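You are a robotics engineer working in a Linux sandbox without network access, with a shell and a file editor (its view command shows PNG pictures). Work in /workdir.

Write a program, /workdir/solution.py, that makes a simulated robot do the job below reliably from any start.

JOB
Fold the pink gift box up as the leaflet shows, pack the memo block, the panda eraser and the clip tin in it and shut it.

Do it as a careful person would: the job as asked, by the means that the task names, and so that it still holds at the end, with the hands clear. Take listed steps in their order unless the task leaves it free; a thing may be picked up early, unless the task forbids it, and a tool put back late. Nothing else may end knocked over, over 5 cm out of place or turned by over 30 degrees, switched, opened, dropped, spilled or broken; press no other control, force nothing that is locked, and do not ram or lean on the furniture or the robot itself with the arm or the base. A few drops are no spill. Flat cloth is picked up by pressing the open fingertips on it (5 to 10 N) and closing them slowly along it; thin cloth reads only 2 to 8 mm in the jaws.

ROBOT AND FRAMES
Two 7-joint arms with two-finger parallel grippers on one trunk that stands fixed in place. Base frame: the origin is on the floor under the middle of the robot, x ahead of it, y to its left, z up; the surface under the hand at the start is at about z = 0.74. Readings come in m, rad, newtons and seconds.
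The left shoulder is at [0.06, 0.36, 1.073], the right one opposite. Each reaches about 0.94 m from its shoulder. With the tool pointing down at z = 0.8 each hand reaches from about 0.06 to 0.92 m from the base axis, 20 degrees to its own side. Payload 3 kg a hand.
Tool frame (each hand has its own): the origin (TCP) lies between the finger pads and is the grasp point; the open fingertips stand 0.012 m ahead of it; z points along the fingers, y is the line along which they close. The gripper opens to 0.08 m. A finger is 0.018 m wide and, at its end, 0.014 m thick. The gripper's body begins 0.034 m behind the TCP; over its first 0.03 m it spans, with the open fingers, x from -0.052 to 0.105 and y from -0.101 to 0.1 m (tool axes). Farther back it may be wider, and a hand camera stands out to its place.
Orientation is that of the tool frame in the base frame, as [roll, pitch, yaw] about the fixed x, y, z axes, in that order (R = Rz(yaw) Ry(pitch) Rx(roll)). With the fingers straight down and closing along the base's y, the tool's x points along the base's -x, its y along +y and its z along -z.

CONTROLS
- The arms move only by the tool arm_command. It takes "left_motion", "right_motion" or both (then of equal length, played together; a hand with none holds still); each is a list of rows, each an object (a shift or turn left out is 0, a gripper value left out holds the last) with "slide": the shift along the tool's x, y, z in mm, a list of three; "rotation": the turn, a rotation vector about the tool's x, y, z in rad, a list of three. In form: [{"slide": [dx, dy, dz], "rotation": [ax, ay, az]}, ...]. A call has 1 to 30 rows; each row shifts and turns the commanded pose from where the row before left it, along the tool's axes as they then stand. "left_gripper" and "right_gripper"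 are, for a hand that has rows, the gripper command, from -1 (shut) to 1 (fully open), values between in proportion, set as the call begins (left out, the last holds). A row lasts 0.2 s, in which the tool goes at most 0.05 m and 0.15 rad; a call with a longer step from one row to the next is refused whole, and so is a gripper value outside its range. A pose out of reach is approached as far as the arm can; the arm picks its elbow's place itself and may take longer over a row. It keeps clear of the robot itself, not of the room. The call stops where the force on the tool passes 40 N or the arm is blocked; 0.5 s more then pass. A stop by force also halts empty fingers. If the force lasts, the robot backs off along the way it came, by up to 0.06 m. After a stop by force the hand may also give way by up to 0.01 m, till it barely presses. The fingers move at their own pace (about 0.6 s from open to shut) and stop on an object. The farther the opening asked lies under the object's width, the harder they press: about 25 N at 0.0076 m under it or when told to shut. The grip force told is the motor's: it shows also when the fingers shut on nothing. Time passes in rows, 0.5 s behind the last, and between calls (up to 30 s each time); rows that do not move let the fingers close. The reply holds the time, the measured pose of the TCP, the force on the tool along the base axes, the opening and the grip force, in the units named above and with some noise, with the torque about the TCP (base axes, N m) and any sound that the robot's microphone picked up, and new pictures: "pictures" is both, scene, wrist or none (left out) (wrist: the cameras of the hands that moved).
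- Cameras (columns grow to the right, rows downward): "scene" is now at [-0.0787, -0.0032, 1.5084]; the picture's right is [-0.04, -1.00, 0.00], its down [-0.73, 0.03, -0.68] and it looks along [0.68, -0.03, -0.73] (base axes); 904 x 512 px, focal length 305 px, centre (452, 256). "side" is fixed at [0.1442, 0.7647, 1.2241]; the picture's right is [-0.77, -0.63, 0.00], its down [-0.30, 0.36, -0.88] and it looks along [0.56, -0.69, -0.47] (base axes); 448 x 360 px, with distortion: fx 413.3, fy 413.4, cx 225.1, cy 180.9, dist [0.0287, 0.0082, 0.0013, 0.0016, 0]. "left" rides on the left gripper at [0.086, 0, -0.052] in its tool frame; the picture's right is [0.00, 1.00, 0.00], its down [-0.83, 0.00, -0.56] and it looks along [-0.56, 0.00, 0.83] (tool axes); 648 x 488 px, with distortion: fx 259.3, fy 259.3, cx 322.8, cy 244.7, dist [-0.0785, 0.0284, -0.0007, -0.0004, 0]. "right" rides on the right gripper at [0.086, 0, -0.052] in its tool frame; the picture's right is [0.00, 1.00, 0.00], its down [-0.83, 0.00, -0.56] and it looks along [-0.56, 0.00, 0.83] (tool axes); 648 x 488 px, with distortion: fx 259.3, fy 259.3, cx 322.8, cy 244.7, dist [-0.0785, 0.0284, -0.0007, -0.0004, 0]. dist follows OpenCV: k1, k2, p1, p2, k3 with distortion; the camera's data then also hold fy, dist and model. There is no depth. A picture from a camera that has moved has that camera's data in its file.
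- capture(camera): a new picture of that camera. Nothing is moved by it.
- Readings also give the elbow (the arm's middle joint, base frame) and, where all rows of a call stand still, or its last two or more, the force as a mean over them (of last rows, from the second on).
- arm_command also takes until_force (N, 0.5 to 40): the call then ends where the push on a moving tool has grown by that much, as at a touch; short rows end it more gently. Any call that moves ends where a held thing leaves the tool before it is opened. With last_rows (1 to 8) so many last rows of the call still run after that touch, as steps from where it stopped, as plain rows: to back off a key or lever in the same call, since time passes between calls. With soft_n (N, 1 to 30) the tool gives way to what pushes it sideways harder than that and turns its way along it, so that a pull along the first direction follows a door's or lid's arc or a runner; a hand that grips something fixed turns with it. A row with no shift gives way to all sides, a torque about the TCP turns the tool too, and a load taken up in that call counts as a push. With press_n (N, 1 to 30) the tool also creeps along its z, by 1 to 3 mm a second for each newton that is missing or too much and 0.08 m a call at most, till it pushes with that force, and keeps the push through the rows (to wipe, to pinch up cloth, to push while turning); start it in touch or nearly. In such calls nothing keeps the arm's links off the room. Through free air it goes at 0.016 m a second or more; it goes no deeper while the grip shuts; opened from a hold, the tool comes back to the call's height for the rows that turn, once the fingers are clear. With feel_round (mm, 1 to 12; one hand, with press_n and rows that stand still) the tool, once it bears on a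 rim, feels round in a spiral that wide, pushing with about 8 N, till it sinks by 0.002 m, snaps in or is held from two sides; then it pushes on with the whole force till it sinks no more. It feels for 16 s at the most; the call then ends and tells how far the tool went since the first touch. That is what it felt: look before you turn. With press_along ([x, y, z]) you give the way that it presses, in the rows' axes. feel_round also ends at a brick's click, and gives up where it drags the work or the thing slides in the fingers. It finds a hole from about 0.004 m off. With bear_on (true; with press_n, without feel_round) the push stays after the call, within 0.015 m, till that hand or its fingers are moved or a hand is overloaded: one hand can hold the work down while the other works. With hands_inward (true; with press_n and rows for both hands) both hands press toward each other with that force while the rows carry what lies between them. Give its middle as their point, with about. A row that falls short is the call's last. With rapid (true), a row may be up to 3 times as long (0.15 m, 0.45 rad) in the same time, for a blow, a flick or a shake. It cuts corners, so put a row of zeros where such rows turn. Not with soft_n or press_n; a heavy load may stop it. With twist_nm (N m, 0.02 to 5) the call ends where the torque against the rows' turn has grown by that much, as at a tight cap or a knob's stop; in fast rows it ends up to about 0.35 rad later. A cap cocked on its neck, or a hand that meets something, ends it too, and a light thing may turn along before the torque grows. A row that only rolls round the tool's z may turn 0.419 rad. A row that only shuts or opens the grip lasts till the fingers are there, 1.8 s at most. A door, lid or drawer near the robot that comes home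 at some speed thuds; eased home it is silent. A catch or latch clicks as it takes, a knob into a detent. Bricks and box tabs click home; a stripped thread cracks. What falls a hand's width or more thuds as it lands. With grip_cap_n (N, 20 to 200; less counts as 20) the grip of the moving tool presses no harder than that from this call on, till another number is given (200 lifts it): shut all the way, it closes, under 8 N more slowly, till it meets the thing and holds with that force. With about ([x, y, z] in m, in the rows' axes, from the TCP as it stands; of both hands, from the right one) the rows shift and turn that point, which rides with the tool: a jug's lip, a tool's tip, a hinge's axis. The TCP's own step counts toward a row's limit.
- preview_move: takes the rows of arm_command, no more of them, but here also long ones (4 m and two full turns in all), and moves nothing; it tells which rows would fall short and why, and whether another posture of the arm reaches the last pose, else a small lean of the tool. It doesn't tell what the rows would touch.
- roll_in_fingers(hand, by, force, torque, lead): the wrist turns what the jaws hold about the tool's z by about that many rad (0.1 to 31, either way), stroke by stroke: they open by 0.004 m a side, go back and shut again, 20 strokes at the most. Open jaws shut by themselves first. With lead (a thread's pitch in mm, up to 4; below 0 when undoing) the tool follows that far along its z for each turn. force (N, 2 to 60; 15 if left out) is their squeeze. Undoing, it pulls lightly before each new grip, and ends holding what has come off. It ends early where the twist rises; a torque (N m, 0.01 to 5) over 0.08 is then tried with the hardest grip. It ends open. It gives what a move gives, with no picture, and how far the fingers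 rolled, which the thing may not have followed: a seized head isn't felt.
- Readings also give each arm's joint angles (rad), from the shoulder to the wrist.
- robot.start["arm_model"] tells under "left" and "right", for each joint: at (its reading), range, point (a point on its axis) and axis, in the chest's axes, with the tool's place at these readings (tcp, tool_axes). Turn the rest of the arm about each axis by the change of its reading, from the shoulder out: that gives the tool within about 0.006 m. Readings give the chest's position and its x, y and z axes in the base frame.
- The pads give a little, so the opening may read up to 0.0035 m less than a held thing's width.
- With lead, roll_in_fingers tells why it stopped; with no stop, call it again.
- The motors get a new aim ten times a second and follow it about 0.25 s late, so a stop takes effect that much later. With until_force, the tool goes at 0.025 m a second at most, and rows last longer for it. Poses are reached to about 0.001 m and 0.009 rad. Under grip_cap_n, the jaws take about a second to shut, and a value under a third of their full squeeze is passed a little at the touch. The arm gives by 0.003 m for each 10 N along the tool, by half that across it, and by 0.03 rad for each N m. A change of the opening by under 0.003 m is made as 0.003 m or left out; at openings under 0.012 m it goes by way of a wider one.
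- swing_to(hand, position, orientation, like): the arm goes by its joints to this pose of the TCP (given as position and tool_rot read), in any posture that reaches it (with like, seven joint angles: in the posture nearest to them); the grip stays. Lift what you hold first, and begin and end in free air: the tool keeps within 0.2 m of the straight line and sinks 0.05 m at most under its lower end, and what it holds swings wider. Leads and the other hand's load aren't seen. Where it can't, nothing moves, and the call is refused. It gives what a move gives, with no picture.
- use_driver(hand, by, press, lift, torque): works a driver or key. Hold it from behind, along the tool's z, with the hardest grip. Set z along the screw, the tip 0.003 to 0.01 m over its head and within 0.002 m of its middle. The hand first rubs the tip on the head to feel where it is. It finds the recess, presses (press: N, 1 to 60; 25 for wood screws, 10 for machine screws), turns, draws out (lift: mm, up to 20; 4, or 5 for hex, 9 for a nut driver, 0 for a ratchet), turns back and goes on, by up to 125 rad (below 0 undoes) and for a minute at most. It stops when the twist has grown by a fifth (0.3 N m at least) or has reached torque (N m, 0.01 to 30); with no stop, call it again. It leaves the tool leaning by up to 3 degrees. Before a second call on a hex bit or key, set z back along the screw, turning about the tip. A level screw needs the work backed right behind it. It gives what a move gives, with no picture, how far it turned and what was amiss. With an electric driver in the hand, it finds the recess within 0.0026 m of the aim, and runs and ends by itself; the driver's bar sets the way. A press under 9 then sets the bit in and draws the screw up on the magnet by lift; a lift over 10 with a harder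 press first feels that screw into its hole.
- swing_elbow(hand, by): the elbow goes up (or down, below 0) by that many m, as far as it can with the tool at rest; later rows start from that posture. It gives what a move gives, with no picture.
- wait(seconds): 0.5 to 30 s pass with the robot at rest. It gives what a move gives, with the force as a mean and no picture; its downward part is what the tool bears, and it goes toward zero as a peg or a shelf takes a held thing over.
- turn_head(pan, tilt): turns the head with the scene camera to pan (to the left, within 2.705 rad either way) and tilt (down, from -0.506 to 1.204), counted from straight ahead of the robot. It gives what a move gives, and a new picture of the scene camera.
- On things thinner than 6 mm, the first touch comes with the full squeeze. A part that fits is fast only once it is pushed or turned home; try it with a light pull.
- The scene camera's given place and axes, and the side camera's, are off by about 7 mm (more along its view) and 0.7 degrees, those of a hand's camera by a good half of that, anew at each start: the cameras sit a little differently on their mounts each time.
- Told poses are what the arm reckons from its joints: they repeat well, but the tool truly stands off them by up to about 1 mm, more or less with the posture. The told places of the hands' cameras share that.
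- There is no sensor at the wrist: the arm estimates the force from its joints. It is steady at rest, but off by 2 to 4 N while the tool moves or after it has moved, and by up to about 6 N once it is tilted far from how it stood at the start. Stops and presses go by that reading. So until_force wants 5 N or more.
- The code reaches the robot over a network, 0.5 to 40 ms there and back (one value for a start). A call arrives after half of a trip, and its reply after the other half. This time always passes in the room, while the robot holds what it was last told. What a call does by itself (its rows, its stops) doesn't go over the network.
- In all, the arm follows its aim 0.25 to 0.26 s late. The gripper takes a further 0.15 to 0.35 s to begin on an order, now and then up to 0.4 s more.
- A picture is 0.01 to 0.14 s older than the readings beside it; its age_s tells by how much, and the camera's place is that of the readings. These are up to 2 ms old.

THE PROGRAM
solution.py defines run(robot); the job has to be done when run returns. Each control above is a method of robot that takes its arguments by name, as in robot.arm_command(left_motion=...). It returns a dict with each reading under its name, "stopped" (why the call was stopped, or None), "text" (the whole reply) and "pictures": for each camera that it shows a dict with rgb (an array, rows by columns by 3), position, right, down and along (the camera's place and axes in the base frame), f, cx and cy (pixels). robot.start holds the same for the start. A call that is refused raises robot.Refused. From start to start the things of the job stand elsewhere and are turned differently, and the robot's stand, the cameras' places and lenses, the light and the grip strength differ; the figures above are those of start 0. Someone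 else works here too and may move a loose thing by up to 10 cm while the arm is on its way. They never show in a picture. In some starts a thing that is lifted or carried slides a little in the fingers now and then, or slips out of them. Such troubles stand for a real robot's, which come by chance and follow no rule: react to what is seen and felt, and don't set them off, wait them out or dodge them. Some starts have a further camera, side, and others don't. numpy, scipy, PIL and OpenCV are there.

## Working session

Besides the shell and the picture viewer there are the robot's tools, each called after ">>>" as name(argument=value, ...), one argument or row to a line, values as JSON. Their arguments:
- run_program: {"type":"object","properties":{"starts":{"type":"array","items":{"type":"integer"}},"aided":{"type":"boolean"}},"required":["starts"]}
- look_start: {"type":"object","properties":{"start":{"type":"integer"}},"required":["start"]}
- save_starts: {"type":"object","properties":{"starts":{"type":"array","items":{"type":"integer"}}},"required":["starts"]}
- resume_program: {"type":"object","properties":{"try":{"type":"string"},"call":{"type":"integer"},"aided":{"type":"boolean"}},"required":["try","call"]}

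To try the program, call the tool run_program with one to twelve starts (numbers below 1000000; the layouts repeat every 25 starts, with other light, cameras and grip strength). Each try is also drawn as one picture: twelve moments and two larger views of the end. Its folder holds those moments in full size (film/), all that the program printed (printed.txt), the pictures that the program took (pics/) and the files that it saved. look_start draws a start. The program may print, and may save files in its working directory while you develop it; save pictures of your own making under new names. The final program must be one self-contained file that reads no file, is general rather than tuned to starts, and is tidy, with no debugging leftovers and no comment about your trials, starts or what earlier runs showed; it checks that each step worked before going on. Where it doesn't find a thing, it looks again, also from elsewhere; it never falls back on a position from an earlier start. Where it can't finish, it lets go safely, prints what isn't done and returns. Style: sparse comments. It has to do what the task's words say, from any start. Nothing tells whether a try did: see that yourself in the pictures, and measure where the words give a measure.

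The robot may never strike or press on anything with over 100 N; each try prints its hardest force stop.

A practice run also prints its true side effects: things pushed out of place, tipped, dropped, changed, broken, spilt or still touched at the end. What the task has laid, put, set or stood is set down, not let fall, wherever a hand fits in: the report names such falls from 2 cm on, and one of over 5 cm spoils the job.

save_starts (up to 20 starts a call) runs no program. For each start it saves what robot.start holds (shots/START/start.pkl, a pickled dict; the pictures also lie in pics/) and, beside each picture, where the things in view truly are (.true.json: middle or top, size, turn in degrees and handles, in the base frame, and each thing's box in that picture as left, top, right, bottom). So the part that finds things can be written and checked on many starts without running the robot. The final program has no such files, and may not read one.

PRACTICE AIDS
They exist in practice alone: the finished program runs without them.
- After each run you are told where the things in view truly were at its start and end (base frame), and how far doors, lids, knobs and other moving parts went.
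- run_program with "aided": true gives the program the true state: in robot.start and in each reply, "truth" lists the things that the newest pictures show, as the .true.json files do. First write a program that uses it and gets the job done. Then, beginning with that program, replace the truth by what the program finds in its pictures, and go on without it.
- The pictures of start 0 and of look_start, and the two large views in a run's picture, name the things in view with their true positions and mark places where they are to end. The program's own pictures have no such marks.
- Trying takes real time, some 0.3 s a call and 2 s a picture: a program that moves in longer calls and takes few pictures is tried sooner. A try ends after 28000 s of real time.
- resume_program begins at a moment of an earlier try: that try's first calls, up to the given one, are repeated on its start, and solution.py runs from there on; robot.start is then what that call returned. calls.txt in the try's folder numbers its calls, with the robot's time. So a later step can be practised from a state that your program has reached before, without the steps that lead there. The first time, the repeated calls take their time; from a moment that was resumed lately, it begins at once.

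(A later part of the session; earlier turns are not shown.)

```bash
cd /workdir; cat dev/core.py dev/shape.py dev/main.py
```

```text
import contextlib
import copy
import re
from collections import namedtuple

import numpy as np
import cv2
from scipy.ndimage import map_coordinates
from scipy.spatial.transform import Rotation

HANDS = ("left", "right")
UP = np.array([0.0, 0.0, 1.0])
TIP = 11.7                      # fingertips ahead of the TCP; all lengths are in mm
FINGER = (8.7, 13.5)            # a fingertip's half width and its thickness
CARD = 3.0


def vec(*parts):
    return np.array(parts, float)


def turn(axis, degrees):
    return Rotation.from_rotvec(np.radians(degrees) * np.asarray(axis, float)).as_matrix()


def rx(degrees):
    return turn((1, 0, 0), degrees)


def ry(degrees):
    return turn((0, 1, 0), degrees)


def rz(degrees):
    return turn((0, 0, 1), degrees)


def sind(degrees):
    return np.sin(np.radians(degrees))


def cosd(degrees):
    return np.cos(np.radians(degrees))


ALONG = np.diag([-1.0, 1.0, -1.0])      # fingers down, closing along y
ACROSS = {"left": rz(-90) @ ALONG, "right": rz(90) @ ALONG}     # closing along x, camera outward


class Failed(Exception):
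    """The job can't go on."""


class Stuck(Exception):
    """A move ran into something or fell short."""


class Frame:
    """A place on the table and a heading."""

    def __init__(self, x, y, z, yaw):
        self.origin, self.yaw, self.axes = vec(x, y, z), yaw, rz(yaw)

    def out(self, point):
        return self.origin + self.axes @ np.asarray(point, float)

    def into(self, point):
        return self.axes.T @ (np.asarray(point, float) - self.origin)

    def distance(self, other):
        """About how far a point of the box lies from its place in the other frame."""
        return np.linalg.norm(self.origin - other.origin) + 2 * abs(self.yaw - other.yaw)


WORLD = Frame(0, 0, 0, 0)


class Arms:
    """Moves the hands through poses given in a frame."""

    def __init__(self, robot):
        self.robot = robot
        self.reply = robot.start
        self.aim = {hand: self.pose(hand) for hand in HANDS}
        self.bearing, self.sounds = set(), []

    def pose(self, hand):
        rot = Rotation.from_euler("xyz", self.reply[hand + "_tool_rot"]).as_matrix()
        return 1000 * vec(*self.reply[hand + "_position"]), rot

    def force(self, hand):
        return vec(*self.reply[hand + "_force"])

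    def opening(self, hand):
        return 1000 * self.reply[hand + "_gripper_width"]

    def note(self, reply):
        self.reply = reply
        self.sounds += re.findall(r"heard: (.*)", reply["text"])
        return reply

    def call(self, hand, rows, opening=None, **options):
        if opening is not None:
            options[hand + "_gripper"] = float(np.clip(opening / 40 - 1, -1, 1))
            options["grip_cap_n"] = 200 if opening else 24
        reply = self.note(self.robot.arm_command(**{hand + "_motion": rows}, **options))
        if re.search("passed its limit|was blocked|leant on", reply["text"]):
            self.settle(hand)
            raise Stuck(reply["stopped"] or "an arm met something")
        return reply

    def wait(self, seconds):
        self.note(self.robot.wait(seconds=seconds))

    def swing(self, hand, control, **options):
        with contextlib.suppress(self.robot.Refused):
            self.note(control(hand=hand, **options))
            self.settle(hand)

    def path(self, hand, frame, poses, step):
        """Cuts the way through the poses into pieces that fit in a row each."""
        start, rot = self.aim[hand]
        path = []
        for point, axes in poses:
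            end, goal = frame.out(point), frame.axes @ axes
            twist = Rotation.from_matrix(rot.T @ goal).as_rotvec()
            count = int(np.ceil(max(1, np.linalg.norm(end - start) / step, np.linalg.norm(twist) / 0.12)))
            path += [(start + (end - start) * s, rot @ Rotation.from_rotvec(twist * s).as_matrix())
                     for s in np.linspace(0, 1, count + 1)[1:]]
            start, rot = end, goal
        return path

    def rows(self, hand, path):
        rows = []
        for end, goal in path:
            start, rot = self.aim[hand]
            rows.append({"slide": (rot.T @ (end - start)).tolist(),
                         "rotation": Rotation.from_matrix(rot.T @ goal).as_rotvec().tolist()})
            self.aim[hand] = end, goal
        return rows

    def move(self, hand, frame, poses, step=35, carrying=False, slack=5, **options):
        """Returns False if a touch that was asked for, or the loss of a load, ended the move."""
        self.let_up(hand)
        path = self.path(hand, frame, poses, step)
        while path:
            reply = self.call(hand, self.rows(hand, path[:30]), **options)
            why, done = reply["stopped"] or "", 30
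            short = [1000 * float(metres) for metres in re.findall(r"short by ([\d.]+) m", reply["text"])]
            touched = "as much as was asked" in reply["text"]
            if why or short or touched:
                self.settle(hand)
            if "held thing" in why and not carrying:        # card that springs off the fingers
                done = min(int(re.search(r"in row (\d+)", reply["text"]).group(1)), len(path) - 1)
            elif why or touched:
                return False
            elif max(short, default=0) > slack:
                raise Stuck("a pose is out of reach")
            path = self.path(hand, WORLD, path[done:], 49)
        return True

    def settle(self, hand):
        self.aim[hand] = self.pose(hand)

    def grip(self, hand, opening):
        self.call(hand, [{}] * 4, opening)

    def bear_on(self, hand, newtons):
        self.bearing.add(hand)
        self.call(hand, [{}] * 8, press_n=newtons, bear_on=True, press_along=(self.aim[hand][1].T @ -UP).tolist())
        self.settle(hand)

    def let_up(self, hand):
        """Ends a lasting press. Its depth is part of the robot's aim, so the aim is taken anew."""
        if hand in self.bearing:
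            self.bearing.discard(hand)
            self.call(hand, [{"slide": (self.aim[hand][1].T @ UP * 25).tolist()}, {}])
            self.settle(hand)


# The blank, in the box's frame: u away from the robot, v toward the lid, origin under the base's middle.
SIDE, END, WALL = 91.5, 81.6, 49.0      # the base's half sizes and the walls' height
EAR, ROLL, FRONT = 78.2, 6.8, 102.0     # the ears' creases; the wall top; front wall to inner wall's edge
LID, FLAP, WING, LID_SIDE, TAB = 153.0, 40.4, 38.0, 87.0, 3.2
TABLE, TRAY, TRAY_FLOOR = 740.0, (270, 120), 744.0
U, V = vec(1, 0, 0), vec(0, 1, 0)
SIDES = {1: "far", -1: "near"}
ENDS = {1: "back", -1: "front"}


def both_halves(*half):
    return list(half) + [(-u, v) for u, v in reversed(half)]


def panels():
    """Each panel's parent, a point of its crease, the way out from the crease, and its outline."""
    rim, top = END + WALL, END + WALL + LID
    found = {
        "base": (None, None, None, both_halves((SIDE, -END), (SIDE, END))),
        "front": ("base", -END * V, -V, both_halves((SIDE, -rim), (SIDE, -END))),
        "top": ("front", -rim * V, -V, both_halves((87, -rim - ROLL), (87, -rim))),
        "inner": ("top", -(rim + ROLL) * V, -V, both_halves((87, -END - FRONT), (87, -rim - ROLL))),
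        "back": ("base", END * V, V, both_halves((SIDE, END), (SIDE, rim))),
        "lid": ("back", rim * V, V, both_halves((LID_SIDE, rim), (LID_SIDE, top))),
        "flap": ("lid", top * V, V, both_halves((81.5, top), (69.5, top + FLAP))),
    }
    for s, side in SIDES.items():
        found[side] = ("base", s * SIDE * U, s * U,
                       [(s * u, v) for u, v in ((SIDE, -EAR), (SIDE + WALL, -EAR), (SIDE + WALL, EAR), (SIDE, EAR))])
        found[side + " wing"] = ("lid", s * LID_SIDE * U, s * U, [(s * u, v) for u, v in (
            (87, 137), (100, 143), (112, 154.5), (122, 169.5), (127, 184), (127, 263), (87, 277.5))])
        for e, end in ENDS.items():
            found[f"{side} {end} ear"] = (side, e * EAR * V, e * V, [(s * u, e * v) for u, v in (
                (94, EAR), (139.5, EAR), (137, 124), (126, 136), (94, 136))])
    return found


PANELS = panels()
SLOTS = [[(s * 31.5, -75.5), (s * 69, -75.5), (s * 69, -71), (s * 31.5, -71)] for s in SIDES]


def folded(angles):
    """Each panel's rotation and shift in the box's frame."""
    places = {"base": (np.eye(3), np.zeros(3))}
    for name, (parent, point, out, _) in PANELS.items():
        if parent:
            pivot = point + UP * CARD / 2
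            sine, cosine = sind(angles.get(name, 0)), cosd(angles.get(name, 0))
            rot = np.eye(3) + np.outer((cosine - 1) * out + sine * UP, out) + np.outer((cosine - 1) * UP - sine * out, UP)
            places[name] = places[parent][0] @ rot, places[parent][0] @ (pivot - rot @ pivot) + places[parent][1]
    return places


def within(outline, points):
    corners = vec(*outline)
    ways, offsets = np.roll(corners, -1, 0) - corners, points[:, None, :2] - corners
    sides = ways[:, 0] * offsets[..., 1] - ways[:, 1] * offsets[..., 0]
    return (sides >= 0).all(1) | (sides <= 0).all(1)


def edge_points(spacing=5.0):
    """Points along the edges of the panels and slots: panel, place, way along, way out, and whether it is a cut."""
    found = []
    loops = [(name, panel[3], 1) for name, panel in PANELS.items()] + [("base", slot, -1) for slot in SLOTS]
    for name, outline, sense in loops:
        corners = np.c_[vec(*outline), np.zeros(len(outline))]
        for start, end in zip(corners, np.roll(corners, -1, 0)):
            length = np.linalg.norm(end - start)
            way = (end - start) / length
            out = np.cross(way, UP) * np.sign(np.cross(way, UP) @ (start - corners.mean(0))) * sense
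            for s in np.arange(length % spacing / 2 + spacing / 2, length - 2, spacing):
                point = start + way * s
                if name == "inner" and out[1] < -0.9 and 33 < abs(point[0]) < 68:
                    point = point + TAB * out
                cut = sense < 0 or not any(within(panel[3], (point + 4 * out)[None]) for panel in PANELS.values())
                found.append((name, point, way, out, cut))
    return map(np.array, zip(*found))


EDGE_NAMES, EDGE_POINTS, EDGE_WAYS, EDGE_OUTS, EDGE_CUTS = edge_points()


def placed(box, places, names, points):
    """Points of the flat blank, folded and put in the room."""
    out = np.empty_like(points)
    for name, (rot, shift) in places.items():
        own = names == name
        out[own] = points[own] @ rot.T + shift
    return box.origin + out @ box.axes.T


def run(robot):
    job = Job(robot)
    steps = [
        ("laying the box out", job.prepare),
        ("the side walls", job.fold_sides),
        ("the back ears", lambda: job.fold_ears(1)),
        ("the front ears", lambda: job.fold_ears(-1)),
        ("the front wall", job.raise_front),
        ("the tabs", job.roll_front),
        ("the back wall and the flap", job.fold_back),
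        ("the wings", job.fold_wings),
        ("the packing", job.pack_all),
        ("shutting the lid", job.shut),
    ]
    for done, (_, step) in enumerate(steps):
        try:
            step()
        except (Failed, Stuck, robot.Refused) as trouble:
            job.let_go()
            print(f"Stopped: {trouble}. Not done: {', '.join(name for name, _ in steps[done:])}.")
            return
    print("The box is folded, packed and shut.")
```

```bash
cd /workdir; cat dev/job0.py
```

```text
LEFT, RIGHT = ACROSS["left"], ACROSS["right"]
OTHER = {"left": "right", "right": "left"}
LOOKOUT = {"left": (vec(0, 70, 200), LEFT), "right": (vec(0, -120, 200), RIGHT)}
OVER_LID = vec(0, 280, 200), LEFT
OVER_ALL = vec(0, 240, 300), LEFT
HIGH_UP = vec(0, -100, 300), RIGHT
BESIDE = vec(-60, 20, 260), ALONG
AT_FRONT = vec(0, -190, 170), rx(20) @ RIGHT
NEAREST = 552                           # the least x of the box that leaves both arms room
ELBOW_OUT = [0.58, 1.0, 0.4, 1.2, -0.25, 0.6, -0.68]
SHOULDER, REACH = vec(60, -360), 780    # the right shoulder, and how far that hand reaches upright


class Worker:
    """Keeps track of the box, and moves the hands in its frame."""

    def __init__(self, robot):
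        self.robot, self.arms = robot, Arms(robot)
        self.mounts = {camera: np.zeros(6) for camera in ("scene", *HANDS)}
        self.box, self.angles = Frame(600, 100, TABLE, 0), {}
        self.goal = self.tray = self.edge = None

    def go(self, hand, *poses, **options):
        return self.arms.move(hand, self.box, poses, **options)

    def where(self, hand):
        return self.box.into(self.arms.pose(hand)[0])

    def above(self, hand, height):
        point, rot = self.arms.aim[hand]
        point = self.box.into(point)
        return vec(point[0], point[1], max(height, point[2])), self.box.axes.T @ rot

    def visit(self, hand, point, axes, height=110, slack=5, **options):
        """Goes up, over and down to a pose."""
        self.arms.let_up(hand)
        over = vec(point[0], point[1], max(height, point[2]))
        self.go(hand, self.above(hand, height), (over, axes), (point, axes), slack=np.inf, **options)
        if np.linalg.norm(self.where(hand) - point) > 2.5:
            self.arms.settle(hand)
            self.go(hand, (point, axes), slack=slack)

    def park(self, hand, point, axes):
        self.visit(hand, point, axes, height=min(point[2], 230), slack=np.inf, opening=80)

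    def elbows_out(self):
        """Turns the forearms away from each other, with the hands at rest."""
        reply, (point, axes) = self.arms.reply, self.arms.pose("left")
        wrist, elbow = (joint[:2] - SHOULDER * (1, -1) for joint in (point - 250 * axes[:, 2], 1000 * vec(*reply["left_elbow"])))
        if np.linalg.det([wrist, elbow]) < -12 * np.linalg.norm(wrist):
            self.arms.swing("left", self.robot.swing_elbow, by=0.1)
        if reply["right_joint angles"][2] < 0.3 or reply["right_joint angles"][4] > 0.2:
            self.arms.swing("right", self.robot.swing_to, position=reply["right_position"],
                            orientation=reply["right_tool_rot"], like=ELBOW_OUT)

    def retreat(self):
        for hand in sorted(HANDS, key=self.arms.bearing.__contains__) * 2:
            with contextlib.suppress(Stuck):
                self.arms.let_up(hand)
                self.go(hand, self.above(hand, 150), step=15, slack=np.inf)

    def persist(self, act, check, complaint, tries=4):
        """Does a step till a look shows that it is done."""
        for attempt in range(tries):
            try:
                act(attempt)
            except Stuck:
                self.retreat()
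            try:
                if check():
                    return
            except Stuck:
                self.retreat()
        raise Failed(complaint)

    def view(self, camera):
        return View(camera, self.robot.capture(camera=camera)["pictures"][camera], self.mounts[camera])

    def view_from(self, hand, point, axes):
        self.park(hand, point, axes)
        self.arms.wait(0.5)
        return self.view(hand)

    def fit(self, view, angles, ranges):
        fits = [measure(view, self.box, angles, ranges)]
        if fits[0].share < 0.62:
            rough = self.box
            for span, swing in ((140, 36), (40, 9)):
                rough = search_box([view], rough, angles, span, swing)[1]
            fits.append(measure(view, rough, angles, ranges))
        return max(fits, key=lambda fit: fit.good * fit.share)

    def look(self, hand, ranges=None, pose=None, guesses=({},)):
        """Brings the box's place and angles up to date. Returns how far it had moved."""
        point, axes = pose or LOOKOUT[hand]
        for aside in ((0, 0, 0), (-40, 0, 50), (30, 0, 110)):
            view = self.view_from(hand, point + aside, axes)
            fit = max((self.fit(view, {**self.angles, **guess}, ranges or {}) for guess in guesses),
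                      key=lambda fit: fit.matched * fit.share)
            if fit.good:
                moved = fit.box.distance(self.box)
                self.box = fit.box
                self.angles = {name: angle for name, angle in fit.angles.items() if name in self.angles or abs(angle) > 3}
                return moved
        raise Failed("the box can't be made out")

    def angle(self, name):
        return self.angles.get(name, 0)

    def least(self, names):
        return min(map(self.angle, names))

    def touch(self, hand, point, axes, opening):
        """Lowers the fingertips on the card. Returns whether they met it at the point's height."""
        self.visit(hand, vec(point[0], point[1], TIP + WALL + 12), axes, opening=opening)
        if self.go(hand, (point + UP * (TIP + 8), axes), step=5, until_force=9):
            self.go(hand, (point + UP * (TIP - 6), axes), step=2.5, until_force=6)
        return abs(self.where(hand)[2] - point[2] - TIP) < 7

    def secure(self, hand, point, axes, ranges=None, pose=None, newtons=24, opening=80):
        """One hand holds the card down, and the other looks whether it still lies where it was."""
        other = OTHER[hand]
        pose = pose or LOOKOUT[other]
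        for _ in range(3):
            if self.box.distance(self.goal) > 60:
                self.fetch()
            held = hand in self.arms.bearing and np.linalg.norm((self.where(hand) - point)[:2]) < 10
            if not held:
                self.park(other, *pose)
                if hand == "right":
                    self.visit(hand, vec(point[0], point[1], 120), axes, opening=opening)
                    self.elbows_out()
                held = self.touch(hand, point, axes, opening)
                if held:
                    self.arms.bear_on(hand, newtons)
            if self.look(other, ranges, pose) < 14 and held:
                return
            self.park(hand, *LOOKOUT[hand])
        raise Stuck("the box doesn't stay put")

    def find_blank(self):
        views = [View(camera, self.robot.start["pictures"][camera], self.mounts[camera]) for camera in (*HANDS, "scene")]
        for lookout in ((480, 150), (600, 300), (480, 0), None):
            score, self.box = search_box(views, Frame(600, 100, TABLE, 0), {}, 400, 90)
            if score > 0.5:
                return views
            if lookout:
                self.arms.move("left", WORLD, [(vec(*lookout, TABLE + 340), ALONG)], slack=np.inf)
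                views = [self.view("left"), self.view("scene")]
        raise Failed("the flat box isn't to be seen")

    def find_tray(self, views):
        rough = search_tray(sorted(views, key=lambda view: view.camera != "right"), (600, -150), 400)[1]
        for x, y in (rough.origin[:2], (600, -200), (650, -380), (720, -120)):
            lookout = vec(x - 60, min(y, self.box.origin[1] - 260), TABLE + 270)
            self.arms.move("right", WORLD, [(lookout, ALONG)], slack=np.inf)
            self.arms.wait(0.5)
            score, self.tray = search_tray([self.view("right")], (x, y), 200)
            if score > 0.4:
                return
        raise Failed("the tray isn't to be seen")

    def find_edge(self):
        square = rz(-self.box.yaw)
        self.park("right", square @ vec(-30, -260, 220), square @ RIGHT)
        for u, v, height in ((0, 70, 200), (-60, 0, 280), (-100, 60, 330)):
            self.edge = search_edge(self.view_from("left", vec(u, v, height), square @ LEFT), self.box)
            if self.edge:
                return
        raise Failed("the table's edge isn't to be seen")

    def tray_reach(self):
        return self.tray.origin[1] + (block(*TRAY) @ self.tray.axes.T)[:, 1].max()

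    def calibrate(self):
        """Finds how the hand cameras sit on their mounts, from turned views of the flat box."""
        poses = {"left": ((0, 70, 200, -90), (-10, 80, 260, 0), (40, 160, 230, -115)),
                 "right": ((-10, -120, 260, 0), (20, -130, 170, 115), (0, -120, 200, 90))}
        for _ in range(3):
            back = rz(-self.box.yaw / 2)
            views = [self.view_from(hand, back @ pose[:3], back @ back @ rz(pose[3]) @ ALONG)
                     for hand in HANDS for pose in poses[hand]]
            box = search_box(views[:1], self.box, {}, 40, 9)[1]
            for count in (1, 3, 6):
                fit = Fit(views[:count], box, {}, calibrate=HANDS, reaches=(14, 10, 6, 4, 3))
                box = fit.box
            if all(Fit([view.moved(fit.mounts)], box, {}, reaches=(3,)).share > 0.55 for view in views):
                self.box = box
                self.mounts.update(fit.mounts)
                return
            self.box = search_box(views[::-1], self.box, {}, 160, 45)[1]
        raise Failed("the views of the box don't agree")

    def lay_out(self):
        """Drags the flat box under two fingertips till it lies about square where both hands reach it."""
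        def drag(attempt):
            way, swing = self.goal.origin - self.box.origin, self.goal.yaw - self.box.yaw
            way = way + V * np.clip((7 * (abs(swing) - 8) - np.linalg.norm(way)) / 2, 0, 80)     # it turns only while it slides
            if not self.touch("left", vec(0, 30, CARD), LEFT, 80):
                return
            grip = self.where("left")
            count = int(max(14, np.linalg.norm(way) / 2.5))      # faster, the card judders on the table
            frames = [Frame(*(self.box.origin + 1.1 * way * s), self.box.yaw + np.clip(1.3 * swing, -45, 45) * s ** 1.5)
                      for s in np.r_[0, 0, np.linspace(0, 1, count)]]
            try:
                self.arms.move("left", WORLD, [(frame.out(grip), frame.axes @ LEFT) for frame in frames], press_n=10)
            finally:
                self.arms.bearing.add("left")
                point, axes = self.arms.pose("left")
                turned = np.degrees(Rotation.from_matrix(axes @ (self.box.axes @ LEFT).T).as_rotvec()[2])
                slid = (point - self.box.out(grip)) * (1, 1, 0)
                self.box = Frame(*(self.box.origin + 0.85 * slid), self.box.yaw + 0.55 * turned)

        def lies_well():
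            self.look("left")
            near_edge = vec(-SIDE - WALL, 55, 0)
            way = self.goal.out(near_edge) - self.box.out(near_edge)
            return abs(way[0]) < 18 and abs(self.goal.origin[1] - self.box.origin[1]) < 22 and abs(self.box.yaw) < 13

        aside = np.minimum(self.goal.origin, self.box.origin) + (-30, -260, 220)
        self.park("right", self.box.into(aside), rz(-self.box.yaw) @ RIGHT)
        if not lies_well():
            self.persist(drag, lies_well, "the box won't slide into reach", tries=8)

    def shift(self):
        """Slides the box to its goal by a wall that stands."""
        if self.angle("inner") > 60:
            hand, grasp, thickness = "right", (vec(0, -EAR, 28 + TIP), ALONG), 10
        else:
            hand, grasp, thickness = "left", (vec(SIDE, 0, 24 + TIP), LEFT), CARD

        def slide(attempt):
            self.visit(hand, grasp[0] + 35 * UP, grasp[1], opening=36)
            if self.go(hand, grasp, step=5, until_force=8):
                try:
                    self.arms.grip(hand, 0)
                    if -3 < self.arms.opening(hand) - thickness < 6:
                        self.box = self.goal
                        self.go(hand, grasp, step=12)
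                finally:
                    self.arms.grip(hand, 36)

        def arrived():
            self.look(hand)
            return self.box.distance(self.goal) < 12

        if self.box.distance(self.goal) > 12:
            self.park(OTHER[hand], *(OVER_LID if hand == "right" else (vec(0, -220, 200), RIGHT)))
            self.persist(slide, arrived, "the box won't slide")

    def fetch(self):
        if self.angle("far") > 70:
            self.shift()
        else:
            self.lay_out()
```

```bash
cd /workdir; cat dev/fold.py
```

```text
def pusher(hinge, out, axes):
    """The pose for a fingertip whose leading lower edge is so far out from a crease and so high."""
    k = int(abs(axes[:, 1] @ out) > abs(axes[:, 0] @ out))
    corner = -np.sign(axes[:, k] @ out) * FINGER[k] * axes[:, k] + TIP * axes[:, 2]
    corner = corner + np.sign(-axes[2, 1 - k]) * FINGER[1 - k] * axes[:, 1 - k] * (abs(axes[2, 1 - k]) > 0.02)
    return lambda reach, height: (hinge + out * reach + UP * height - corner, axes)


def by_finger(corner, tilt, opening):
    """The pose, closing along v, that puts the inner corner of the fingertip toward the lid at a (v, z)."""
    axes = rx(tilt) @ ALONG
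    return vec(0, *corner) - opening / 2 * axes[:, 1] - TIP * axes[:, 2], axes


def on_inner(front, top, inner, tilt, along, opening):
    """One fingertip so far along the inner wall's outer face, with whichever of its corners comes first."""
    slope = front + top + inner
    leading = FINGER[1] * (slope + tilt < 180)
    corner = vec(-END, 1.5) + 1.5 * vec(-sind(slope), -cosd(slope)) - leading * vec(cosd(tilt), sind(tilt))
    for length, a in ((WALL, front), (ROLL, front + top), (along + leading, slope)):
        corner += length * vec(-cosd(a), sind(a))
    return by_finger(corner, tilt, opening)


def by_flap(back, flap):
    """The pose that pinches the flap while the lid and the back wall lie in one plane."""
    point = vec(0, END, 1.5) + (WALL + LID) * vec(0, cosd(back), sind(back)) + 28 * vec(0, cosd(back + flap), sind(back + flap))
    return point, rx(back + flap - 90) @ ALONG


def on_lid(wall, lid, length):
    """The left fingertip on the lid's outer face; late in the arc it rolls onto its rear edge."""
    a = wall + lid
    tilt = min(50, 195 - a)
    axes = rx(-tilt) @ LEFT
    rolled = a > 180 - tilt
    length -= 2 * FINGER[0] * rolled
    point = vec(0, END + WALL * cosd(wall) + length * cosd(a) + 1.5 * sind(a),
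                1.5 + WALL * sind(wall) + length * sind(a) - 1.5 * cosd(a))
    return point - TIP * axes[:, 2] - (1 if rolled else -1) * FINGER[0] * axes[:, 0], axes


def astride(lid):
    """One left finger on the lid, the other behind the back wall."""
    axes = rx(lid - 98) @ ALONG
    length = 79 * axes[1, 1] / sind(lid) - 2
    point = vec(0, END - length * sind(lid) + 1.5 * cosd(lid), 1.5 + WALL + length * cosd(lid) + 1.5 * sind(lid))
    return point + 40 * axes[:, 1] - TIP * axes[:, 2], axes


class Folder(Worker):
    """The single strokes. A crease keeps little more than half its bend, so each is bent well past its angle."""

    def pry(self, hand, hinge, out, length, axes, angle=50):
        """Lifts a flat panel by its edge, far enough that it stays off the table."""
        tip, preload = pusher(hinge, out, axes), 5
        dip = 0.4 if out[0] < 0 else -0.7       # a push away from the robot bends the arm down by itself
        self.visit(hand, *tip(length + 7, 16), opening=0)
        self.go(hand, tip(length + 7, 6), step=3)
        self.go(hand, tip(length + 7, -4), step=0.7, until_force=6)
        ground = self.where(hand)[2] - tip(0, 0)[0][2]
        for low in ground - 0.8 * np.arange(3):
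            self.go(hand, tip(length + 7, ground + 1), step=8)
            self.go(hand, tip(length + 7, low + 0.5), step=0.7)
            idle = self.arms.force(hand)
            if not self.go(hand, tip(length - 8, low + 0.5), step=1.5, until_force=6):
                break
        else:
            raise Stuck("the fingertip finds no edge")
        edge = (self.where(hand) - tip(0, 0)[0]) @ out
        self.go(hand, tip(edge + 2, low + 0.5), tip(edge + 2, low + dip), tip(edge - preload, low + dip), step=1.8)
        preload += np.clip((10 - (self.arms.force(hand) - idle) @ self.box.axes @ out) / 2, 0, 2)
        self.go(hand, tip(edge - preload, low + dip + 0.4))
        for part in np.array_split(np.linspace(0, angle, 13)[1:], 3):
            self.go(hand, *[tip(edge - preload - length * (1 - cosd(a)), low + length * sind(a)) for a in part],
                    step=0.09 * length)
        self.arms.wait(1)
        self.go(hand, tip(length + 8, 0.55 * length), step=8)

    def bend(self, hand, hinge, out, length, axes, angle, dwell):
        tip, below = pusher(hinge, out, axes), 9

        def on(a):
            radius, drop = (length, below) if a <= 90 else (length - below, 0)
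            return tip(radius * cosd(a) + 1.5 * sind(a) - 3, 1.5 - 1.5 * cosd(a) + radius * sind(a) - drop)

        self.visit(hand, *tip(length + 6, on(18)[0][2] - tip(0, 0)[0][2]), opening=0)
        for part in np.array_split(np.linspace(18, angle, 18), 2):
            self.go(hand, *[on(a) for a in part], step=7)
        self.arms.wait(dwell)
        self.go(hand, *[on(a) for a in ((angle + 95) / 2, 95) if angle > 90], tip(22, length - below), step=15)

    def tuck_ear(self, hand, side, end, axes):
        """Ploughs an ear round with one finger while the other backs the side wall."""
        def at(inward, along, z=30, opening=34):
            return vec(side * (SIDE - inward + opening / 2), end * (EAR + along + FINGER[0]), z + TIP), axes

        self.visit(hand, *at(-32, 42), opening=34)
        if not self.go(hand, at(-14, 42), at(5, 35.5, 32), at(17, 21, 33.5), at(22, 4, 33.5), at(22, -12, 32),
                       step=5, until_force=12):
            self.go(hand, at(10, 42, 34), step=5)
            raise Stuck("an ear jams")
        try:
            self.go(hand, at(20, -24, 30, 22), at(18, -38, 30, 20), step=4, opening=20)
            self.arms.wait(5)
        finally:
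            self.go(hand, at(19, -20, 30, 20), at(19, 12, 30, 20), step=8)

    def roll_in(self, bias):
        """One finger tips the inner wall over and down while the other keeps the front wall from falling back.

        The front wall stays short of upright, or it would push the ears under the inner wall."""
        hand, wide = "right", 45
        front, top, inner = map(self.angle, ("front", "top", "inner"))

        def behind(tilt, z, opening, gap=0):
            """The outer fingertip so high behind the front wall."""
            slack = (3 - bias) * min(1, tilt / 20) + gap
            corner = -END - 0.7 - slack + opening * cosd(tilt), z + opening * sind(tilt)
            return by_finger(corner, tilt, opening)

        if front > 80 and inner > 80:       # rolled in, with the tabs beside their slots
            self.visit(hand, *behind(0, WALL + 15, 31, 4), opening=31)
            self.go(hand, behind(0, 6, 31, 4), step=3, until_force=12)
            return
        if top + inner < 66:
            upright = 88 + bias, top, inner, 32, 31
            states = [*np.linspace((front, top, inner, 25, 25), upright, 6),
                      *np.linspace(upright, (85 + bias, 66 - inner, inner, 36, 32), 7)[1:]]
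            way_in = [on_inner(*state, wide) for state in states]
            self.visit(hand, way_in[0][0] - 25 * V, way_in[0][1], height=130, opening=wide)
            self.go(hand, *way_in, step=4)
        else:       # the walls are curled enough to be taken straight from behind
            self.visit(hand, *behind(44, 46, wide, 53), height=130, opening=wide)
            self.go(hand, behind(44, 33, wide, 35), behind(44, 34, wide), step=4)
        for tilt, z, opening in ((36, 22, wide), (24, 24, 40), (10, 25, 35)):
            if not self.go(hand, behind(tilt, z, opening), step=2.5, opening=opening, until_force=17):
                self.go(hand, behind(24, 34, wide), behind(36, 36, wide), behind(40, 36, wide, 45), step=6, opening=wide)
                raise Stuck("the inner wall jams")
        for z in (18, 12, 6):
            self.go(hand, behind(0, z, 31), step=2.5, opening=31, until_force=22)

    def pinch_front(self, tilt):
        """Squeezes the two walls together and rocks the tabs into their slots."""
        hand = "right"
        for _ in range(2):
            self.go(hand, (vec(0, -73, 6 + TIP), ALONG), step=2, opening=0)
        for a in range(5, tilt + 1, 5):
            self.go(hand, (vec(0, -END - 1.5, 8) + rx(a) @ vec(0, 10.5 - 0.28 * a, TIP), rx(a) @ ALONG), step=1)
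            self.arms.wait(0.5)
        self.go(hand, (vec(0, -EAR, 7 + TIP), ALONG), step=1)
        self.arms.wait(1)
        self.go(hand, (vec(0, -76, 8 + TIP), ALONG), step=2, opening=31)
        self.arms.wait(1)

    def swing_back(self, *stops):
        """Takes the lid by the flap, and swings it to each (back wall's angle, flap's angle, seconds)."""
        hand, lifted = "left", max(0, self.angle("back") + 0.75 * self.angle("lid"))
        state = lifted, max(70 - lifted, self.angle("flap"))
        point, axes = by_flap(*state)
        aside = V * min(17, 0.6 * (state[1] - self.angle("flap")))
        self.visit(hand, point + aside + 25 * UP, axes, height=point[2] + 80, opening=40)
        self.go(hand, (point + aside, axes), (point, axes), step=5)
        try:
            self.arms.grip(hand, 0)
            for *stop, seconds in stops if self.arms.opening(hand) > 0.8 else ():
                way = np.linspace(state, stop, 2 + int(abs(stop[0] - state[0]) / 4))[1:]
                for part in np.array_split(way, 1 + len(way) // 10):
                    self.go(hand, *[by_flap(*state) for state in part], step=8, slack=25)
                self.arms.wait(seconds)
                state = stop
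        finally:
            self.arms.grip(hand, 40)
        point, axes = self.above(hand, 0)
        self.go(hand, (point - 45 * axes[:, 2], axes), step=8)

    def open_lid(self):
        """Pushes a lid that has sprung up well back, or it would come down before the back wall is upright."""
        tip, back, lid = pusher(END * V, -V, LEFT), self.angle("back"), self.angle("lid")
        path = [tip(6 * sind(b + a) - WALL * cosd(b) - 147 * cosd(b + a), WALL * sind(b) + 147 * sind(b + a) + 6 * cosd(b + a))
                for b, a in (*np.linspace((back, lid), (0, lid), 5), *np.linspace((0, lid), (0, 23), 4))]
        self.visit("left", path[0][0] - 55 * V, LEFT, height=260, opening=0)
        self.go("left", *path, step=5, until_force=14)
        self.arms.wait(4)
        self.go("left", path[-3], (path[-4][0] + vec(0, -70, 50), LEFT), step=15)

    def swing_lid(self):
        """The back wall comes upright before the lid goes down, or the wings would land on the ears."""
        hand = "left"
        self.visit(hand, *on_lid(25, 0, 215), height=260, opening=0)
        self.go(hand, on_lid(25, 0, 130))
        self.go(hand, *[on_lid(a, 0, 128 + a / 30) for a in (45, 60, 75)], step=15)
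        if self.go(hand, *[on_lid(90, a, 131 + a / 25) for a in (0, 10, 20, 30, 38)], step=5, until_force=14):
            self.go("right", (vec(0, -130, 70), rx(35) @ RIGHT), (vec(0, -170, 110), rx(45) @ RIGHT), opening=40)
            if self.go(hand, *[on_lid(90, a, 133) for a in (48, 58, 65, 73)], step=5, until_force=14):
                return
        raise Stuck("the lid jams")

    def tuck(self):
        """The left hand takes lid and back wall between its fingers, the right pushes the flap in."""
        low, tip = (pusher(vec(0, 0, 0), -V, rx(tilt) @ RIGHT) for tilt in (45, 33))
        self.go("right", low(73, 152), low(42, 131), opening=44)
        self.go("right", low(42, 106.5), step=6)
        self.go("left", self.above("left", 150))
        point, axes = astride(70)
        self.go("left", (point + vec(0, 39, 70), axes), (point + vec(0, 14, 30), axes), opening=80)
        if not self.go("left", (point + 9 * V, axes), (point, axes), step=4, until_force=14):
            raise Stuck("the fingers miss the back wall")
        self.go("right", low(57, 130))
        for extra in (0, 2, 4):
            self.go("right", tip(110, 125), tip(98, 103), step=20)
            self.go("right", tip(92, 91), tip(88.5, 85), tip(82, 79.5), tip(74.5, 76), tip(63.5 - extra, 75), step=2)
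            for lid, height in ((73, 73), (76, 71), (79, 69)):
                self.go("right", tip(64 - extra, height), step=4)
                self.go("left", astride(lid), step=4)
            self.go("right", tip(81, 74), tip(156, 110), step=15)
            self.go("left", *[astride(lid) for lid in (82, 85, 88, 90, 92, 93)], step=2, until_force=12)
            if self.where("left")[2] < astride(93)[0][2] + 3.5:
                break
            self.go("left", *[astride(lid) for lid in (84, 77, 70)], step=3)        # the flap has stayed outside
        self.arms.wait(3)
        point, axes = self.above("left", 0)
        self.go("left", (point + vec(0, 4, 7), axes), (point + vec(0, 4, 17), axes), (point + vec(0, 4, 100), axes), step=10)
```

```bash
cd /workdir; cat dev/pack.py dev/job1.py
```

```text
class Packer(Folder):
    CARRY = WALL + 36       # the TCP's height with an item in the hand

    def __init__(self, robot):
        super().__init__(robot)
        self.items, self.source = {}, None

    def floor(self, place):
        if (np.abs(self.box.into(place.origin)[:2]) < (SIDE, END)).all():
            return TABLE + CARD
        return TRAY_FLOOR if (np.abs(self.tray.into(place.origin)[:2]) < vec(*TRAY) / 2).all() else TABLE

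    def sight(self, view, name, around, span):
        score, place = search_item(view, ITEMS[name], around.origin, span, self.floor(around))
        if self.floor(place) != self.floor(around):
            score, place = search_item(view, ITEMS[name], place.origin, 10, self.floor(place))
        if score > ITEMS[name].enough:
            self.items[name] = place
            return place

    def bearing_of(self, place):
        """A place's direction from the right shoulder, and how far it lies beyond the upright hand's reach."""
        x, y = place.origin[:2] - SHOULDER
        return np.degrees(np.arctan2(y, x)), max(0, np.hypot(x, y) - REACH)

    def over(self, place, height):
        """The right hand's pose over a place, in the box's frame. It leans for far places."""
        direction, beyond = self.bearing_of(place)
        lean = min(22, beyond / 3.1 / max(0.5, cosd(place.yaw - direction)))
        axes = rz(place.yaw - self.box.yaw) @ ry(-lean) @ ALONG
        return self.box.into(place.origin + UP * height) - 7 * axes[:, 2] * (1, 1, 0), axes

    def survey(self, name):
        """Looks for an item where it was last, then over the tray, the box and the table around."""
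        middle = (self.box.origin + self.tray.origin) / 2
        spots = [self.items.get(name, self.tray).origin, self.tray.origin, self.box.origin, middle,
                 middle + 130 * U, self.tray.origin - 160 * V, middle - 130 * U, self.tray.origin + 130 * U]
        for spot in spots:
            around = Frame(*spot, 0)
            view = self.view_from("right", *self.over(Frame(*(spot - 30 * U), 0), 230))
            for other in ITEMS:
                if other in self.items and other != name:
                    self.sight(view, other, self.items[other], 60)
                elif other != name:
                    self.sight(view, other, around, 200)
            place = self.sight(view, name, around, 200)
            if place:
                return place
        raise Failed(f"the {name} isn't to be seen")

    def clearance(self, name, place, spread):
        """The least room that the other items leave for fingers so far to either side of a place."""
        tips = [place.out(s * spread * V) for s in (1, -1)]
        return min((np.linalg.norm((tip - other.origin)[:2]) - 42 for tip in tips
                    for key, other in self.items.items() if key != name), default=50)

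    def grasp_on(self, name, place):
        """The grasp, as a frame whose y the jaws close along, that leaves the fingers most room."""
        direction, beyond = self.bearing_of(place)

        def merit(grasp):
            gaps = [self.clearance(name, grasp, 42), 12]
            if self.floor(place) == TABLE + CARD:
                gaps += [(vec(SIDE - 17, END - 20) - np.abs(self.box.into(grasp.out(s * 42 * V))[:2])).min() for s in (1, -1)]
            return min(gaps) - abs(grasp.yaw - direction) * (1 + beyond) / 20

        yaws = place.yaw + 90 + max(ITEMS[name].period, 10) * np.arange(-36, 37)
        return max((Frame(*place.origin[:2], self.floor(place), yaw) for yaw in yaws if -50 <= yaw < 130), key=merit)

    def spot_for(self, name):
        """The item's place in the box, or the nearest one that is free."""
        own_u, own_v, yaw = ITEMS[name].place
        own = self.box.out(vec(own_u, own_v, CARD))
        spots = [Frame(*self.box.out(vec(u, v, CARD)), self.box.yaw + yaw)
                 for u in (own_u, -42, -20, 0, 20, 42) for v in (own_v, -20, 0, 52 if yaw else 32)]
        return max(spots, key=lambda spot: min(self.clearance(name, spot, 36), self.clearance(name, spot, 0) - 16, 0)
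                   - np.linalg.norm(spot.origin - own) / 50)

    def holding(self):
        return 44 < self.arms.opening("right") < 54

    def pick(self, name):
        """Returns whether the item hangs in the right hand."""
        hand, place = "right", self.survey(name)
        for _ in range(3):
            seen = self.sight(self.view_from(hand, *self.over(self.grasp_on(name, place), 100)), name, place, 60)
            if seen is None:
                return False
            place, steady = seen, np.linalg.norm(seen.origin - place.origin) < 12
            if steady:
                break
        self.source = grasp = self.grasp_on(name, place)
        self.go(hand, self.over(grasp, 85), self.over(grasp, TIP + 58), opening=70)
        if self.go(hand, self.over(grasp, TIP + 7), step=5, until_force=7):
            self.arms.grip(hand, 0)
            if self.holding():
                self.go(hand, self.above(hand, self.CARRY), step=15, carrying=True)
                return self.holding()
        self.arms.grip(hand, 70)
        self.go(hand, self.above(hand, self.CARRY))
        return False

    def set_down(self, spot):
        """Lowers the load, and lets go only where it has come down to the floor. Returns whether the hand is free."""
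        hand = "right"
        self.go(hand, self.above(hand, self.CARRY), self.over(spot, TABLE + self.CARRY - spot.origin[2]), step=20, carrying=True)
        if self.holding() and self.go(hand, self.over(spot, TIP + 27), step=5, until_force=6, carrying=True):
            self.go(hand, self.over(spot, TIP + 2), step=2, until_force=5, carrying=True)
        free = not self.holding() or self.where(hand)[2] < TIP + 25
        if free:
            self.arms.grip(hand, 62)
        self.go(hand, self.above(hand, self.CARRY), step=20, carrying=True)
        return free

    def packed(self, name):
        if self.holding():
            return False
        place = self.survey(name)
        corners = np.array([self.box.into(place.out(corner)) for corner in ITEMS[name].corners])
        return (np.abs(corners[:, 0]) < 80).all() and (np.abs(corners[:, 1] - 6) < 68).all()

    def pack(self, name):
        def act(attempt):
            if not self.holding() and self.box.distance(self.goal) > 30:
                self.shift()
                self.park("left", *OVER_ALL)
            if self.holding() or self.pick(name):
                self.look("left", pose=OVER_ALL)
                spot = self.spot_for(name)
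                if self.box.distance(self.goal) < 40 and self.set_down(spot):
                    self.items[name] = spot
                else:
                    self.set_down(self.source)

        self.persist(act, lambda: self.packed(name), f"the {name} isn't in the box", tries=7)

    def pack_all(self):
        missing = list(ITEMS)
        for _ in range(3):
            for name in missing:
                self.pack(name)
            missing = [name for name in ITEMS if not self.packed(name)]
            if not missing:
                return
        raise Failed(f"the {missing[0]} doesn't stay in the box")


class Job(Packer):
    """The steps. Near panels are pried from the table or from over its edge, never from right at the edge.

    For far panels the box is kept near that edge, so that the hand stays off the leaflet behind."""

    def prepare(self):
        self.find_tray(self.find_blank())
        self.calibrate()
        self.find_edge()
        x = self.edge + 95 if self.edge >= 450 else max(NEAREST, self.edge + 185)
        self.goal = Frame(x, max(180, self.tray_reach() + 230), TABLE, 0)
        self.lay_out()

    def fold_sides(self):
        ranges = {side: (0, 99) for side in SIDES.values()}
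        goals = {-1: self.goal, 1: Frame(min(self.goal.origin[0], self.edge + 125), self.goal.origin[1], TABLE, 0)}

        def hold(s, on_base):
            if goals[s].distance(self.goal) > 1:
                self.goal = goals[s]
                self.fetch()
            if on_base:
                self.secure("right", vec(10, -66, CARD), rx(18) @ RIGHT)
            else:
                self.secure("right", vec(10, -160, CARD), rx(5) @ RIGHT, ranges)

        def act(attempt):
            for s in (-1, 1):
                if self.angle(SIDES[s]) < 12:
                    hold(s, self.angle("far") < 40)
                    self.pry("left", vec(s * SIDE, 55, 0), s * U, WALL, LEFT)
                    self.angles[SIDES[s]] = 21
            for s in (1, -1):
                if self.angle(SIDES[s]) < 80:
                    hold(s, False)
                    if self.least(ranges) < 12:
                        return
                    self.bend("left", vec(s * SIDE, 0, 0), s * U, WALL, rx(-8) @ LEFT, 158, 6)
                    self.angles[SIDES[s]] = 86

        def stand():
            self.look("left", ranges)
            return self.least(ranges) >= 80

        self.persist(act, stand, "the side walls don't stand", tries=8)

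    def fold_ears(self, end):
        hand, axes = ("left", LEFT) if end > 0 else ("right", rx(12) @ RIGHT)
        ears = {f"{side} {ENDS[end]} ear": s for s, side in SIDES.items()}
        x = max(NEAREST, self.edge + 45)
        self.goal = Frame(x, max(180, self.tray_reach() + 222), TABLE, -np.clip((x - 560) / 6, 0, 6))

        def act(attempt):
            self.shift()
            if end > 0:
                self.secure("right", vec(10, -160, CARD), RIGHT)
            else:
                self.secure("left", vec(10, 170, CARD), LEFT)
            for ear, s in ears.items():
                if self.angle(ear) < 70:
                    self.tuck_ear(hand, s, end, axes)
                    self.angles[ear] = 91

        def stay_in():
            self.look(hand, {ear: (-12, 108) for ear in ears})
            return self.least(ears) >= 70

        self.persist(act, stay_in, "the ears don't stay in")

    def raise_front(self):
        def act(attempt):
            if self.angle("front") < 16:
                self.secure("left", vec(0, 45, CARD), rx(-12) @ ALONG, pose=(vec(0, -150, 200), RIGHT), opening=0)
                self.pry("right", vec(0, -END, 0), -V, FRONT, ALONG, 52)
                self.angles["front"] = 22
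            self.secure("left", vec(10, 190, CARD), LEFT, {"front": (0, 60)}, newtons=15)
            if self.angle("front") >= 16:
                self.bend("right", vec(0, -END, 0), -V, FRONT, ALONG, 92, 2)
                self.angles.update(front=48, top=4, inner=1)

        def is_up():
            self.look("right", {"front": (0, 75), "top": (0, 60)})
            return self.angle("front") > 38

        self.persist(act, is_up, "the front wall doesn't come up", tries=7)

    def roll_front(self):
        rolled, *sprung = [dict(front=front, top=top, inner=inner)
                           for front, top, inner in ((89, 83, 97), (51, 56, 30), (47, 1, 1), (15, 1, 1))]

        def clicked():
            return any("click" in sound for sound in self.arms.sounds)

        def act(attempt):
            if self.angle("front") < 36:
                self.raise_front()
            if attempt:
                self.secure("left", vec(10, 190, CARD), LEFT, pose=HIGH_UP, newtons=15)
            self.arms.sounds.clear()
            try:
                self.roll_in((0, -2, 1, -3)[attempt % 4])
                for tilt in (15, 20, 25):
                    if not clicked():
                        self.pinch_front(tilt)
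            finally:
                self.arms.grip("right", max(34, self.arms.opening("right") + 8))
            self.go("right", self.above("right", 110), step=15)

        def locked():
            if clicked():
                self.look("right", {"front": (30, 96)}, guesses=[rolled])
                if self.angle("front") > 80:
                    return True
            self.look("right", pose=HIGH_UP, guesses=[rolled, *sprung])
            return clicked() and self.least(rolled) > 70

        self.persist(act, locked, "the tabs aren't in their slots", tries=6)

    def hold_front(self, pose=OVER_ALL):
        self.secure("right", vec(0, -86, WALL + 4), rx(35) @ RIGHT, pose=pose, newtons=18, opening=60)

    def hold_lid(self, far=False):
        y = max(80, self.tray_reach() + 110)
        furthest = min(600, SHOULDER[0] + np.sqrt(840 ** 2 - (y + 175 - SHOULDER[1]) ** 2))
        x = np.clip(furthest, self.edge + 45, self.edge + 100) if self.edge >= 445 else max(NEAREST, self.edge + 155)
        self.goal = Frame(min(x, self.edge + 155) if far else x, y, TABLE, 0)
        self.shift()
        point = vec(np.clip(furthest - self.goal.origin[0], -25, 0), 165, CARD)
        self.secure("right", point, rx(18) @ RIGHT, pose=OVER_LID, newtons=26, opening=30)

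    def look_at_lid(self):
        self.look("left", {"back": (0, 72), "lid": (0, 45), "flap": (0, 75)}, OVER_ALL)
        return self.angle("back") + self.angle("lid") / 2

    def fold_back(self):
        """The flap is lifted first as a handle. It gets its fold once the wall has been upright."""
        hinge = vec(0, END + WALL + LID, 0)

        def act(attempt):
            if self.angle("flap") < 27 and self.angle("back") < 12:
                self.hold_lid()
                if self.angle("flap") < 12:
                    self.pry("left", hinge + 50 * U, V, FLAP, ALONG)
                self.bend("left", hinge, V, FLAP, LEFT, 70 + 5 * attempt, 2)
                self.angles["flap"] = 36
                self.look("left", {"flap": (0, 75)}, OVER_LID)
            if self.angle("flap") >= 27 or self.angle("back") >= 12:
                self.shift()
                self.hold_front()
                self.swing_back((98, 19, 4), (42, 98, 2))
                self.angles.update(back=32, lid=4, flap=54)

        self.persist(act, lambda: self.look_at_lid() > 25, "the back wall stays flat", tries=6)

    def fold_wings(self):
        """The sprung lid is laid back on the table, where it can be held down, and stood up again afterwards."""
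        wings = {f"{side} wing": s for s, side in SIDES.items()}
        axes = rx(-17) @ LEFT

        def act(attempt):
            if self.angle("back") + self.angle("lid") / 2 > 15:
                self.hold_front()
                self.swing_back((0, 70, 3))
                self.angles.update(back=4, lid=0)
                if self.look_at_lid() > 15:
                    return
            for wing, s in wings.items():
                if self.angle(wing) < 86:
                    self.hold_lid(far=s > 0)
                    if self.angle(wing) < 12:
                        self.pry("left", vec(s * LID_SIDE, 260, 0), s * U, WING, axes)
                    self.bend("left", vec(s * LID_SIDE, 260, 0), s * U, WING, axes, 154 + 3 * attempt, 5)
                    self.angles[wing] = 88

        def stay_up():
            self.look("left", {name: (0, 99) for name in (*wings, "flap")}, OVER_LID)
            return self.least(wings) >= 86

        self.persist(act, stay_up, "the lid's wings don't stay up", tries=8)
        self.goal = Frame(max(self.goal.origin[0], self.edge + 102), self.goal.origin[1], TABLE, 0)
        self.fold_back()

    def shut(self):
        self.goal = Frame(self.goal.origin[0], max(self.goal.origin[1], self.tray_reach() + 140), TABLE, 0)
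        guesses = [dict(back=back, lid=lid, flap=flap)
                   for back, lid, flap in ((88, 93, 86), (52, 51, 44), (76, 51, 44), (45, 10, 55))]

        def act(attempt):
            self.shift()
            if self.angle("lid") > 38:
                self.hold_front(BESIDE)
                self.open_lid()
                self.angles.update(back=6, lid=30)
                self.look_at_lid()
            self.hold_front()
            self.swing_lid()
            self.box = Frame(*self.box.out(-10 * V), self.box.yaw)
            self.angles.update(back=90, lid=71)
            self.look("right", pose=AT_FRONT)
            self.tuck()

        def stays_shut():
            self.park("right", *AT_FRONT)
            self.park("left", *BESIDE)
            self.arms.wait(3)
            self.look("left", pose=BESIDE, guesses=guesses)
            return self.angle("back") + self.angle("lid") > 170

        self.persist(act, stays_shut, "the lid doesn't stay shut")

    def let_go(self):
        """Puts a load back where it was taken from, and lifts the open hands away."""
        with contextlib.suppress(Stuck, self.robot.Refused):
            if self.source and self.holding():
                self.set_down(self.source)
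        with contextlib.suppress(Stuck, self.robot.Refused):
            self.retreat()
```

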